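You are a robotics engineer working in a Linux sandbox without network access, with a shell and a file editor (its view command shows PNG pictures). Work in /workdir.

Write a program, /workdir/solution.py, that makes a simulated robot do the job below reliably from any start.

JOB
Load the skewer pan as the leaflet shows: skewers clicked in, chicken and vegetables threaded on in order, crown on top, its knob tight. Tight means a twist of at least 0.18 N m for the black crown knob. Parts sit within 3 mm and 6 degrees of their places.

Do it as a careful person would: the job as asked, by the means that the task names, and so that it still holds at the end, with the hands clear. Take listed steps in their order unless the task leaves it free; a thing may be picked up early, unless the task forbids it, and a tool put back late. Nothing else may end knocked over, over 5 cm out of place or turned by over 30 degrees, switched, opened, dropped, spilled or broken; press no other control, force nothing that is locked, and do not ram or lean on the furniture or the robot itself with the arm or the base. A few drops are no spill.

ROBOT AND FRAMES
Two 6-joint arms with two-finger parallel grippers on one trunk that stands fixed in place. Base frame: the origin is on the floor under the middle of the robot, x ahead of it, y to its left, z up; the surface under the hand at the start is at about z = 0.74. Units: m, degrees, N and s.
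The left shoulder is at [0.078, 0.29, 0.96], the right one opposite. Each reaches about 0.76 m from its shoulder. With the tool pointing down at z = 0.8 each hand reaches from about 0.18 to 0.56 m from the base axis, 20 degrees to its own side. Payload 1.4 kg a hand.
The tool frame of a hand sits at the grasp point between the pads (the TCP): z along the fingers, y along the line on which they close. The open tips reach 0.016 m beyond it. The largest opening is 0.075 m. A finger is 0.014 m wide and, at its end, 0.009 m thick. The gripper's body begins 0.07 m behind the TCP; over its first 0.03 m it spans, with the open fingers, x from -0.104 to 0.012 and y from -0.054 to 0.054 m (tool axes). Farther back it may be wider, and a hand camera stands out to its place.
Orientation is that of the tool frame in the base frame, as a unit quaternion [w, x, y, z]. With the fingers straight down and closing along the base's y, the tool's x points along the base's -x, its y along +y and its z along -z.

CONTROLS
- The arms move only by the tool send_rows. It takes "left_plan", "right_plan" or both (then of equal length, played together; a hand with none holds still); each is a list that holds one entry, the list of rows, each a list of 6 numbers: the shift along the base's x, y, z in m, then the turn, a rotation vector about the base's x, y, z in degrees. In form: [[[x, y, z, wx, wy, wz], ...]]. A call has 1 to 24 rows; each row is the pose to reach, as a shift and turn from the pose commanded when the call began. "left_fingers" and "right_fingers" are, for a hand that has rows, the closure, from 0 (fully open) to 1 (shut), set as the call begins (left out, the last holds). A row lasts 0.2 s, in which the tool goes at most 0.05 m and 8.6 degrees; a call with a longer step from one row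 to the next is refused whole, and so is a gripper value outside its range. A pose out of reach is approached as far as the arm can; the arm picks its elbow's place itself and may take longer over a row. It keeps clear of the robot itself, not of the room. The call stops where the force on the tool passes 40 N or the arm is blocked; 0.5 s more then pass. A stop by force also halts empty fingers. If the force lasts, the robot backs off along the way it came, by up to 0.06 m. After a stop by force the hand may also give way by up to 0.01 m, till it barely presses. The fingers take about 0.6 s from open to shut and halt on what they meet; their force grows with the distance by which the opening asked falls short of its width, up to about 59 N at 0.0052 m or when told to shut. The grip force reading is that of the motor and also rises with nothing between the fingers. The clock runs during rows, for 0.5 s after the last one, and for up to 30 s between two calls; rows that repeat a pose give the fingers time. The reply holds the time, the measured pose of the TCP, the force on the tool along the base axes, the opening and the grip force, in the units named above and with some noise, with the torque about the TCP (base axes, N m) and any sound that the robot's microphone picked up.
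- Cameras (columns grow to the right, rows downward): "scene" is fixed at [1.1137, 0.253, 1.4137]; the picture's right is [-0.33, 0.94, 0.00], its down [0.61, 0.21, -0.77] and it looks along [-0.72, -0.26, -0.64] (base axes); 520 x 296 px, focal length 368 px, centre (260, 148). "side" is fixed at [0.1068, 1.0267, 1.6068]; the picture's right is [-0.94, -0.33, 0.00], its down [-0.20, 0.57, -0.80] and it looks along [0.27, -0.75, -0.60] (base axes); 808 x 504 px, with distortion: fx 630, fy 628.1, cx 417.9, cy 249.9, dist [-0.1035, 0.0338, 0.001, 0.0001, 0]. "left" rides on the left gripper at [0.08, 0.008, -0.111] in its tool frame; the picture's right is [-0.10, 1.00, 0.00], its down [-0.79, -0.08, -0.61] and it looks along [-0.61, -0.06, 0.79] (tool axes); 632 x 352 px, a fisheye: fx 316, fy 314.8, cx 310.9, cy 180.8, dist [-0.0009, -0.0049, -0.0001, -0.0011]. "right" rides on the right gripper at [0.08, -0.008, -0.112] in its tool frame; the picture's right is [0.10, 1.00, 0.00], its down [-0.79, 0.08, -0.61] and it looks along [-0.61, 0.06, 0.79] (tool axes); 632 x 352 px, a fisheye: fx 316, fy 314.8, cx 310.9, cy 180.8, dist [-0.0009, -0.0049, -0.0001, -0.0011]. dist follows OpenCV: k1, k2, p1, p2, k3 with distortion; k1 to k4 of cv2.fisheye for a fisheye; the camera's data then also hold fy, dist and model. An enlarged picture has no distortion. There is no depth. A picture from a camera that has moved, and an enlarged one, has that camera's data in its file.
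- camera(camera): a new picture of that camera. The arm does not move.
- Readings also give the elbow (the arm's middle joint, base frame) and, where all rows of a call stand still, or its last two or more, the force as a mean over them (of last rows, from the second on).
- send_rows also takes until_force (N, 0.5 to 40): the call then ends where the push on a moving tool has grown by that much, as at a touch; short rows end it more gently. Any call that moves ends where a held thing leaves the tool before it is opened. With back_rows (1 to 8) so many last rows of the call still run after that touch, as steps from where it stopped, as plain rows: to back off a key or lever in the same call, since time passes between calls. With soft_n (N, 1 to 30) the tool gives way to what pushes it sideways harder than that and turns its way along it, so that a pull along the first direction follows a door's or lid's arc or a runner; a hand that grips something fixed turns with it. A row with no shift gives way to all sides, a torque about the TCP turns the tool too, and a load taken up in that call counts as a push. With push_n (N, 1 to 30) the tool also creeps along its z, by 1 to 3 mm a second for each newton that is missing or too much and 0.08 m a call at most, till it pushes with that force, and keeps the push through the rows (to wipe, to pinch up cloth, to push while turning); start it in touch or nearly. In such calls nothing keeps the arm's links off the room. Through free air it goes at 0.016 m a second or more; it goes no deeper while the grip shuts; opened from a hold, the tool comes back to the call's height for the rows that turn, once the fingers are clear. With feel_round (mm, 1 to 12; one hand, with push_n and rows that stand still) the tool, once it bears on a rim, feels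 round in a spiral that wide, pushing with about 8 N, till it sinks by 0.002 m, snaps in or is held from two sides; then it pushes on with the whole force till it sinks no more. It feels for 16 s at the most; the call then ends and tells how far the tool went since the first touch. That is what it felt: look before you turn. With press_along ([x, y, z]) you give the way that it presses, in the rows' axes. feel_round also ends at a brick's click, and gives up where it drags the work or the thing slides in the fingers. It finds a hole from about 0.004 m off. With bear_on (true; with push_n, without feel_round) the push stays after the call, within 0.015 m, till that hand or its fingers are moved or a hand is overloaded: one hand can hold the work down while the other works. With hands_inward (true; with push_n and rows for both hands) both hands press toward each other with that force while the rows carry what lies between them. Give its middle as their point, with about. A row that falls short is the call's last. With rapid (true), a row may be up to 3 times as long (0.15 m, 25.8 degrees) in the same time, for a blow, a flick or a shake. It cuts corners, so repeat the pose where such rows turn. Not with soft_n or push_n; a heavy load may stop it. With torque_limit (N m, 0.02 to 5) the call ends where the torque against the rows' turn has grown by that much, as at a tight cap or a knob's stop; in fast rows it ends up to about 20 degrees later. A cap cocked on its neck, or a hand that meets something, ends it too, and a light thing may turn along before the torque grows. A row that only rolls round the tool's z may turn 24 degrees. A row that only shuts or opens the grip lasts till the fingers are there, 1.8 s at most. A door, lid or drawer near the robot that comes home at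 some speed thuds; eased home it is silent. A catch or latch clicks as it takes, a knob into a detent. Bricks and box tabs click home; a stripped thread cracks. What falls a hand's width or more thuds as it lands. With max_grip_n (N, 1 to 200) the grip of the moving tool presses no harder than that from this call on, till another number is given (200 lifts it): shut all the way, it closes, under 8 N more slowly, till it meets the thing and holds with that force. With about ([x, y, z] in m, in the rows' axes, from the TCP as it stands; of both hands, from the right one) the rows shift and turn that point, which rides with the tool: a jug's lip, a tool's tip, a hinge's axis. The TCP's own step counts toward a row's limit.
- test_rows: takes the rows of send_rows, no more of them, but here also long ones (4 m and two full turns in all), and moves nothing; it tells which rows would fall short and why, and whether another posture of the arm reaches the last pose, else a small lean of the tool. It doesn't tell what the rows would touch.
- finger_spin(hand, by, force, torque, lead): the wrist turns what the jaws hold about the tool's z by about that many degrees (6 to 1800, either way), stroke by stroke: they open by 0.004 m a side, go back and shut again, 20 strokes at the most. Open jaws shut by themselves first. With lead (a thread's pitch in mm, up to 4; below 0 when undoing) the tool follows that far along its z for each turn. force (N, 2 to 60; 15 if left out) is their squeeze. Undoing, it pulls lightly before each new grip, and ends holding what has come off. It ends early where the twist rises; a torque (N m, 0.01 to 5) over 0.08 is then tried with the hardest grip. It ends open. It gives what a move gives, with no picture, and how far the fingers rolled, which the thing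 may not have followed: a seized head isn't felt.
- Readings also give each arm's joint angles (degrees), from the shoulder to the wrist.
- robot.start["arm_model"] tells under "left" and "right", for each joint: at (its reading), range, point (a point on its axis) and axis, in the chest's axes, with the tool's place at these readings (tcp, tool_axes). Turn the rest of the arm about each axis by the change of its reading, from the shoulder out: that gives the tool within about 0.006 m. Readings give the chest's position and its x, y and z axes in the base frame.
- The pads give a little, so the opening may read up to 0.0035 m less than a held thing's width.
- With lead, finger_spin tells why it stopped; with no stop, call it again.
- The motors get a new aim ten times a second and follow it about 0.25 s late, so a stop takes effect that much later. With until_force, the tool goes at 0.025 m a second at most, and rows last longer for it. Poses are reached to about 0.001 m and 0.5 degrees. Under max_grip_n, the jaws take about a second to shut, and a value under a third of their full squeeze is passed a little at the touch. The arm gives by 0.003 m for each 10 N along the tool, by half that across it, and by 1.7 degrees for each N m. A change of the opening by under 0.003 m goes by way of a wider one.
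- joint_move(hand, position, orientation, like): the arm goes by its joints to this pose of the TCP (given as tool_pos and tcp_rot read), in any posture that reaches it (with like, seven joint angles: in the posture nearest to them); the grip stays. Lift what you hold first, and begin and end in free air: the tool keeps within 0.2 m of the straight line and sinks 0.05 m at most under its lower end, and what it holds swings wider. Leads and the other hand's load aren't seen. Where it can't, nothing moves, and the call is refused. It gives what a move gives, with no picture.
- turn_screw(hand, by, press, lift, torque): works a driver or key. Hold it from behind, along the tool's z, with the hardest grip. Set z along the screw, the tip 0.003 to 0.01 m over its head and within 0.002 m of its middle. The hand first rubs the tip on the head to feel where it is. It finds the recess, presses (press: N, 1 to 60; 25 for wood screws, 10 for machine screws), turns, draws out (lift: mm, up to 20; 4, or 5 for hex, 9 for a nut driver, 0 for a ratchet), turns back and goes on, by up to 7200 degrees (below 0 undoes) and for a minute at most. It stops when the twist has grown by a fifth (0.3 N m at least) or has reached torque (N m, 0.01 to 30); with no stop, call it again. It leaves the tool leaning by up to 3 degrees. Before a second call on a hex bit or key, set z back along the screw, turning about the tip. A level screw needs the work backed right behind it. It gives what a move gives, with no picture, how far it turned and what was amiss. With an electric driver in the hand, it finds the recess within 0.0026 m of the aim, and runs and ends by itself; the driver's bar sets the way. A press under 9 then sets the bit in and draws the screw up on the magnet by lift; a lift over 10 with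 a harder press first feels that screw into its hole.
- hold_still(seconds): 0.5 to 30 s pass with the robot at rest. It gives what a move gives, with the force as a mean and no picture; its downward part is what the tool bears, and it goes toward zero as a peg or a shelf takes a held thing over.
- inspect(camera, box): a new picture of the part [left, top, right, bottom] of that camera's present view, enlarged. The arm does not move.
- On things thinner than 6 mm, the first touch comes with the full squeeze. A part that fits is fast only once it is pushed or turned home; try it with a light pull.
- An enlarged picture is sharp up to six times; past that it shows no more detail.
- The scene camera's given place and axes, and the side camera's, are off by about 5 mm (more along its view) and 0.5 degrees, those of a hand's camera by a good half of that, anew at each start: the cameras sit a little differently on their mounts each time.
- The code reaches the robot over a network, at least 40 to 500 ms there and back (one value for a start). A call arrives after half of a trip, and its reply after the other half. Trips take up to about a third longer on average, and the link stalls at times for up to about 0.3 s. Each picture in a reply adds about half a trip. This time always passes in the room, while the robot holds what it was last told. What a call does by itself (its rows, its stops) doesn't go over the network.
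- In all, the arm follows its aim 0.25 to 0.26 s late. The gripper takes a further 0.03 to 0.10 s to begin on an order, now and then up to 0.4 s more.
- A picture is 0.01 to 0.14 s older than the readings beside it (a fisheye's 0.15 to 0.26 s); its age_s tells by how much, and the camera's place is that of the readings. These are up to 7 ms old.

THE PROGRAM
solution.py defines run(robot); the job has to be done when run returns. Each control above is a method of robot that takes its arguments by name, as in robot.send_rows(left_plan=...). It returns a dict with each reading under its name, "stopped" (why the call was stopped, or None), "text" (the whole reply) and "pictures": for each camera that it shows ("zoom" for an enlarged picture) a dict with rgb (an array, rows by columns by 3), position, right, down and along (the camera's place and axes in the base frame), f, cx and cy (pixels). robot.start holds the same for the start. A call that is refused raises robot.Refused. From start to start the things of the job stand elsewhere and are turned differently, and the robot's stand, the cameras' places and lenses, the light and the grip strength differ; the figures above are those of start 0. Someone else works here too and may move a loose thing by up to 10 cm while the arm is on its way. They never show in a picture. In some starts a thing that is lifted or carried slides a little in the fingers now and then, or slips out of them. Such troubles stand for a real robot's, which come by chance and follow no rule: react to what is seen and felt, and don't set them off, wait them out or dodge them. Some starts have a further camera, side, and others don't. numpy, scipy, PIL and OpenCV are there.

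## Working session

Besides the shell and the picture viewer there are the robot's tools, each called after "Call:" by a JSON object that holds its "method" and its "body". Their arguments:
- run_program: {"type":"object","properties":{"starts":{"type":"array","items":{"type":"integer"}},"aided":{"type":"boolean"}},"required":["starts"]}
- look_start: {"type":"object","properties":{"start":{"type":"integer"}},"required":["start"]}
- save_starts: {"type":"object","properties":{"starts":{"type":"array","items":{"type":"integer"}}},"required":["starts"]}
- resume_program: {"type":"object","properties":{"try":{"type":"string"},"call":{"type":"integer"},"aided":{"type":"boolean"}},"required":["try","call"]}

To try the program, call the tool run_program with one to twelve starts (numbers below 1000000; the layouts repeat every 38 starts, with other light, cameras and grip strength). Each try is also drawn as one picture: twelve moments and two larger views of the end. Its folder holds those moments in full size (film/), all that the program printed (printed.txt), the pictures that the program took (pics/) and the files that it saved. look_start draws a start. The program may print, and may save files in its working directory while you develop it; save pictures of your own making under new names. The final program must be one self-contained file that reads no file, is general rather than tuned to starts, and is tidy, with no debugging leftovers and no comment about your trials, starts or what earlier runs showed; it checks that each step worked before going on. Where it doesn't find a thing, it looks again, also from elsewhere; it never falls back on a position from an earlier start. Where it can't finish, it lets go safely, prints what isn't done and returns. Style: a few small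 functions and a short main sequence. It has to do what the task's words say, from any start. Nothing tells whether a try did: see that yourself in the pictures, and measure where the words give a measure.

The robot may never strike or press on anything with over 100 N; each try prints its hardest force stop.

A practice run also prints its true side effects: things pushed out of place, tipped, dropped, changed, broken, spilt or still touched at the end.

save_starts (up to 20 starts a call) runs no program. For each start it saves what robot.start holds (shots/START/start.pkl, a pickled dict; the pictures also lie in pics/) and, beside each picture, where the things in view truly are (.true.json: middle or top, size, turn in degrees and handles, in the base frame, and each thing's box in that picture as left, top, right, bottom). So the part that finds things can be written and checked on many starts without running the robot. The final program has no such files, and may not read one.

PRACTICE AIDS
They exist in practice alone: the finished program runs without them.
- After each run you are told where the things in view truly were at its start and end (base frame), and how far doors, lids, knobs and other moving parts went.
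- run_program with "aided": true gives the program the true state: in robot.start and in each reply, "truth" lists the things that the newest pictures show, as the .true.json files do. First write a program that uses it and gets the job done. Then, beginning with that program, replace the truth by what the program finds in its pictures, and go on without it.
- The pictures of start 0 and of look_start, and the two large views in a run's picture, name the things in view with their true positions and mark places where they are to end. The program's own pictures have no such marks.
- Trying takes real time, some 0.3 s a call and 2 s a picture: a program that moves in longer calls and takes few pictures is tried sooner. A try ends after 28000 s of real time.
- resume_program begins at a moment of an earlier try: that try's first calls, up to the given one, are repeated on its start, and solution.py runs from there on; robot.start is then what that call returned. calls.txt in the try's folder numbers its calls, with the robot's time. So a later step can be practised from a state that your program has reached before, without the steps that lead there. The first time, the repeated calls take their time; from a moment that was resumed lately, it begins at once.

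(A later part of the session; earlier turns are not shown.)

View /workdir/pics/m252.png

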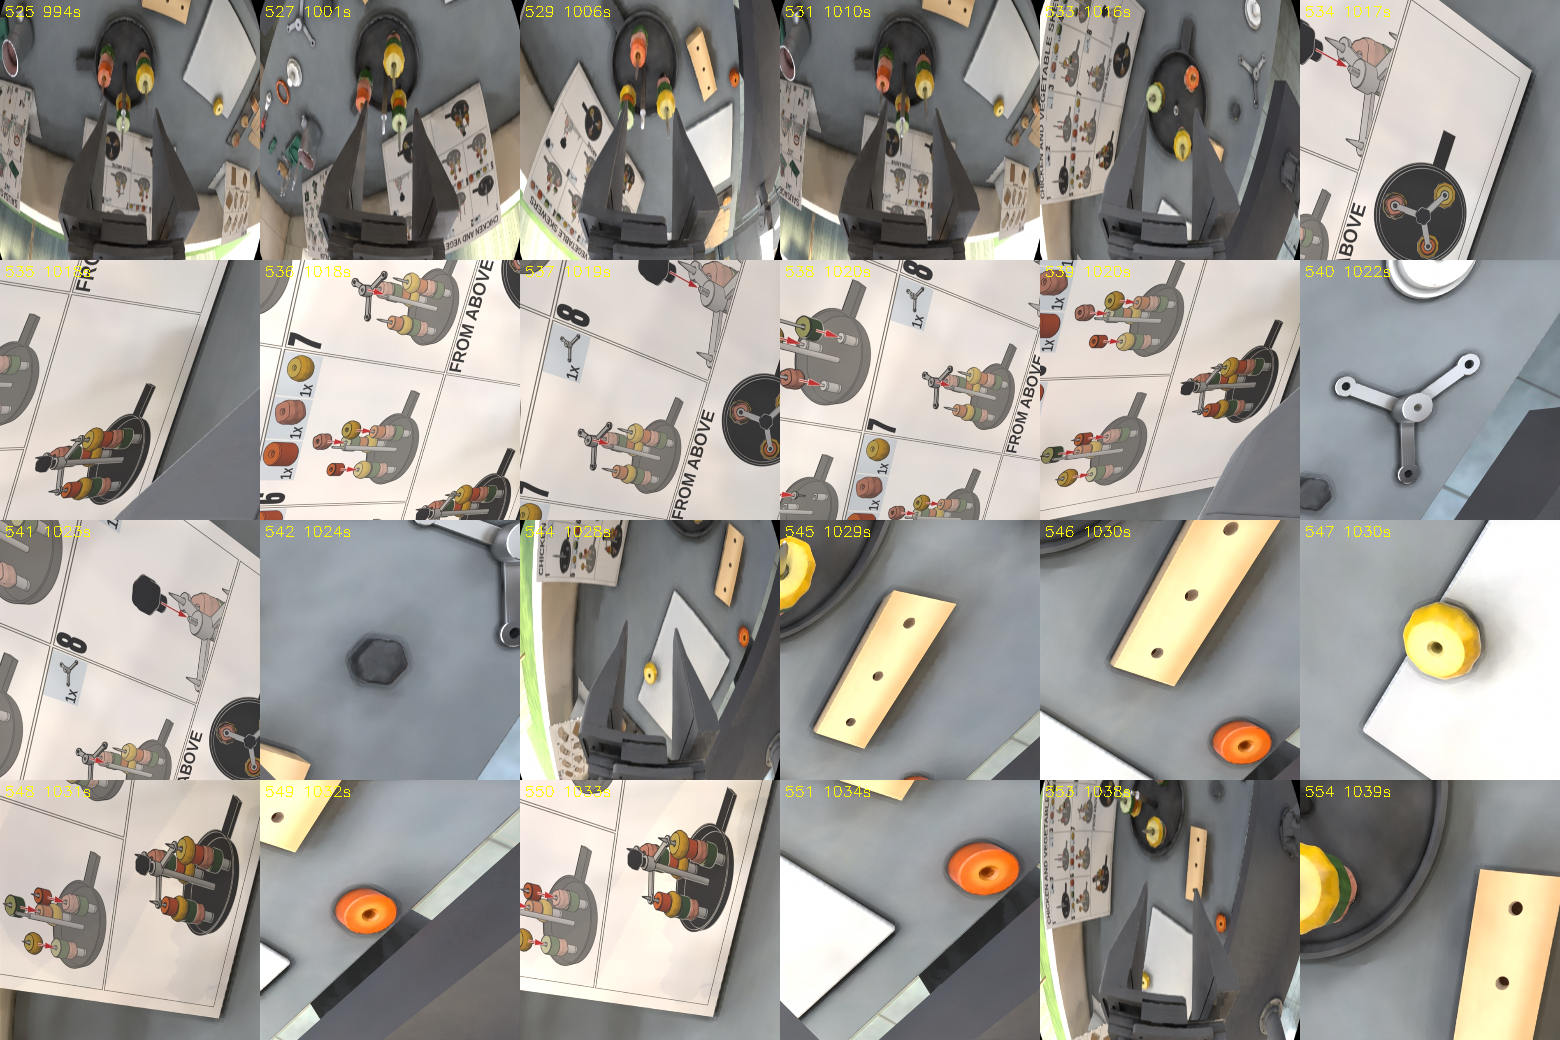

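View /workdir/runs/053_start251/film.png

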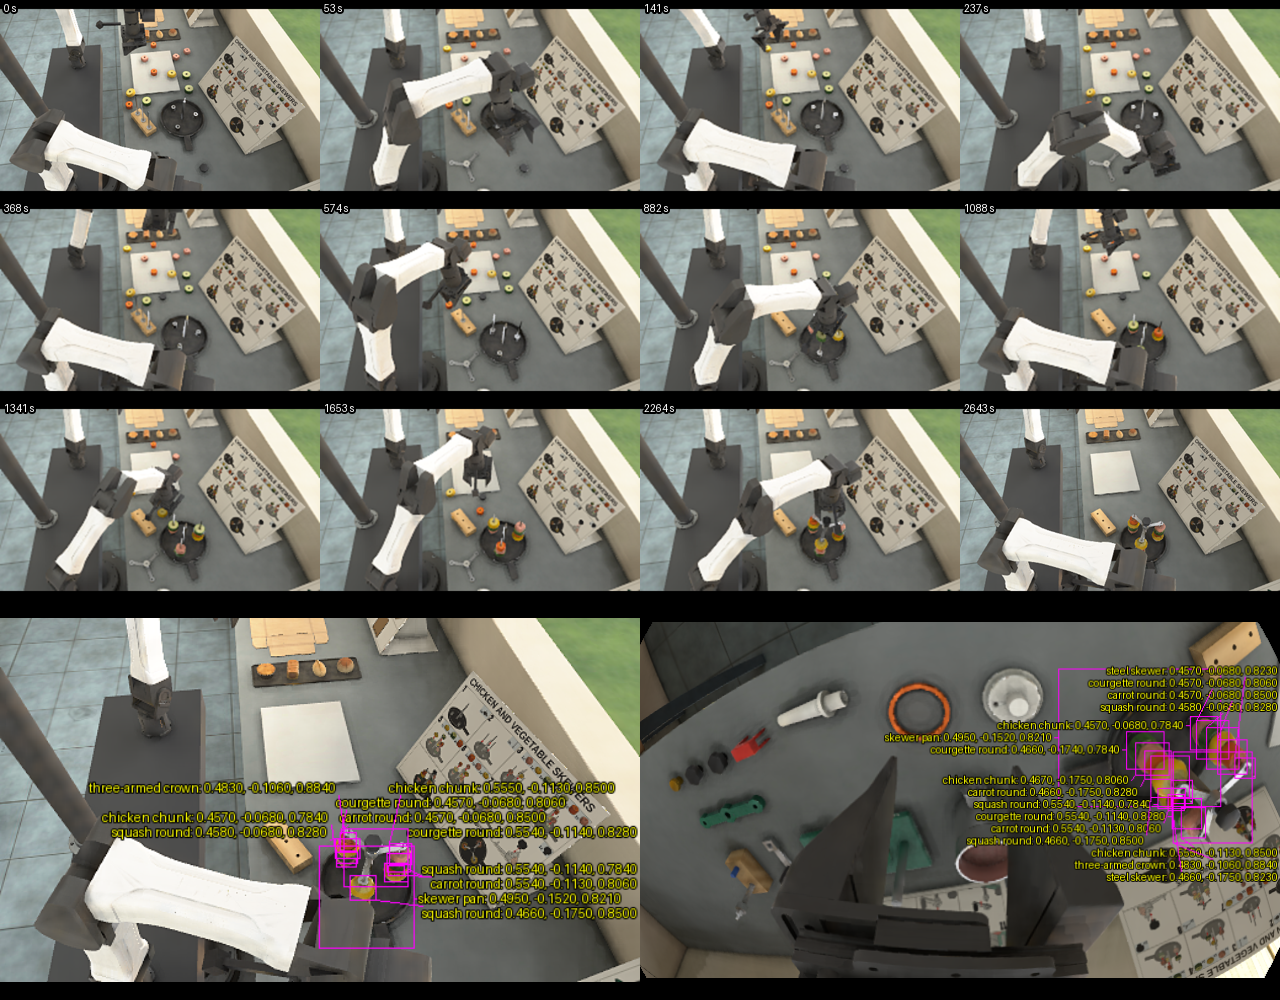

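```bash
cd /workdir; python - <<'E'
import glob,os,cv2,numpy as np
def shots(run):
    files=[f for f in sorted(glob.glob(f'runs/{run}/pics/*.png'),key=lambda f:int(os.path.basename(f).split('_')[0])) if not os.path.basename(f).startswith('000') and 'scene' not in f and 'side' not in f]
    cs=[(int(l.split()[0]),float(l.split()[1])) for l in open(f'runs/{run}/calls.txt') if l.split()[-1] in ('camera','inspect')]
    return list(zip(files,cs))
S=[(f,c) for f,c in shots('053_start252') if 965<c[1]<990]
T=[]
for f,c in S:
    im=cv2.resize(cv2.imread(f),(380,380));cv2.putText(im,'%d %.0fs'%c,(4,16),0,.5,(0,255,255),1);T.append(im)
cv2.imwrite('pics/m252.png',np.hstack(T))
E
python -c "import ast;ast.parse(open('solution.py').read())"; cmp solution.py final_053.py && echo same; grep -n -i -E "open\(|pickle|truth|debug|trial|run [0-9]|start [0-9]" solution.py; grep -n "^import\|^from" solution.py; tail -14 solution.py
```

```text
same
2:import re
3:from collections import Counter
4:from copy import copy
5:from functools import lru_cache
6:from itertools import islice, product, takewhile
8:import cv2
9:import numpy as np
10:from scipy.spatial import Delaunay
11:from scipy.spatial.transform import Rotation
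    return True


def run(robot):
    job, setbacks = Job(robot), Counter()
    while steps_left(job) and setbacks[len(steps_left(job))] < 6 and not attempt(work, job):
        setbacks[len(steps_left(job))] += 1
        job.surveys += 1
        if setbacks[len(steps_left(job))] % 2 == 0:
            job.distrust_left()
    for action in withdraw, free_hands, park_hands:
        attempt(action, job)
    undone = ", ".join(name for name, *_ in steps_left(job))
    print("Not done: " + undone if undone else "The pan is loaded.")
```

View /workdir/pics/m252.png

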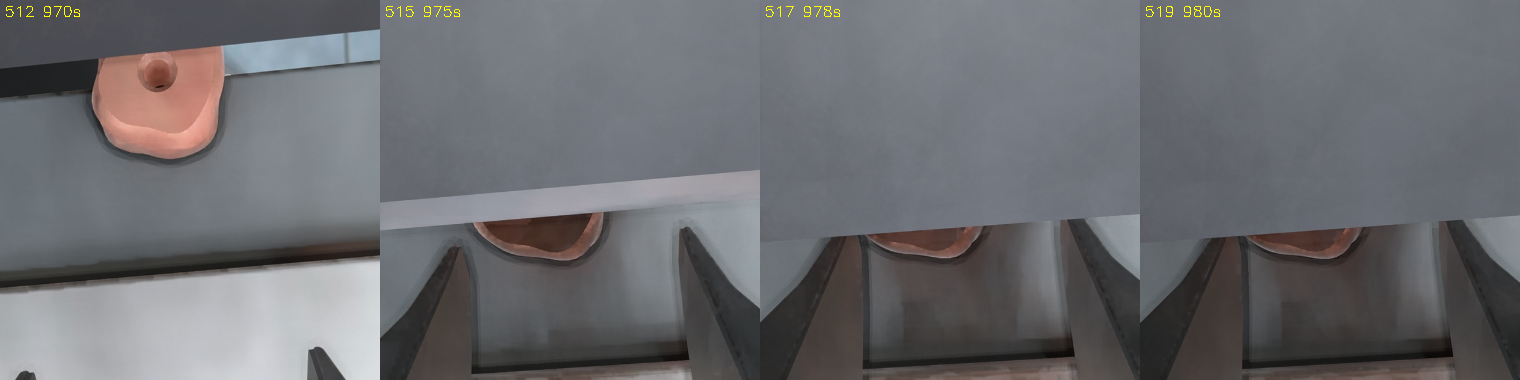

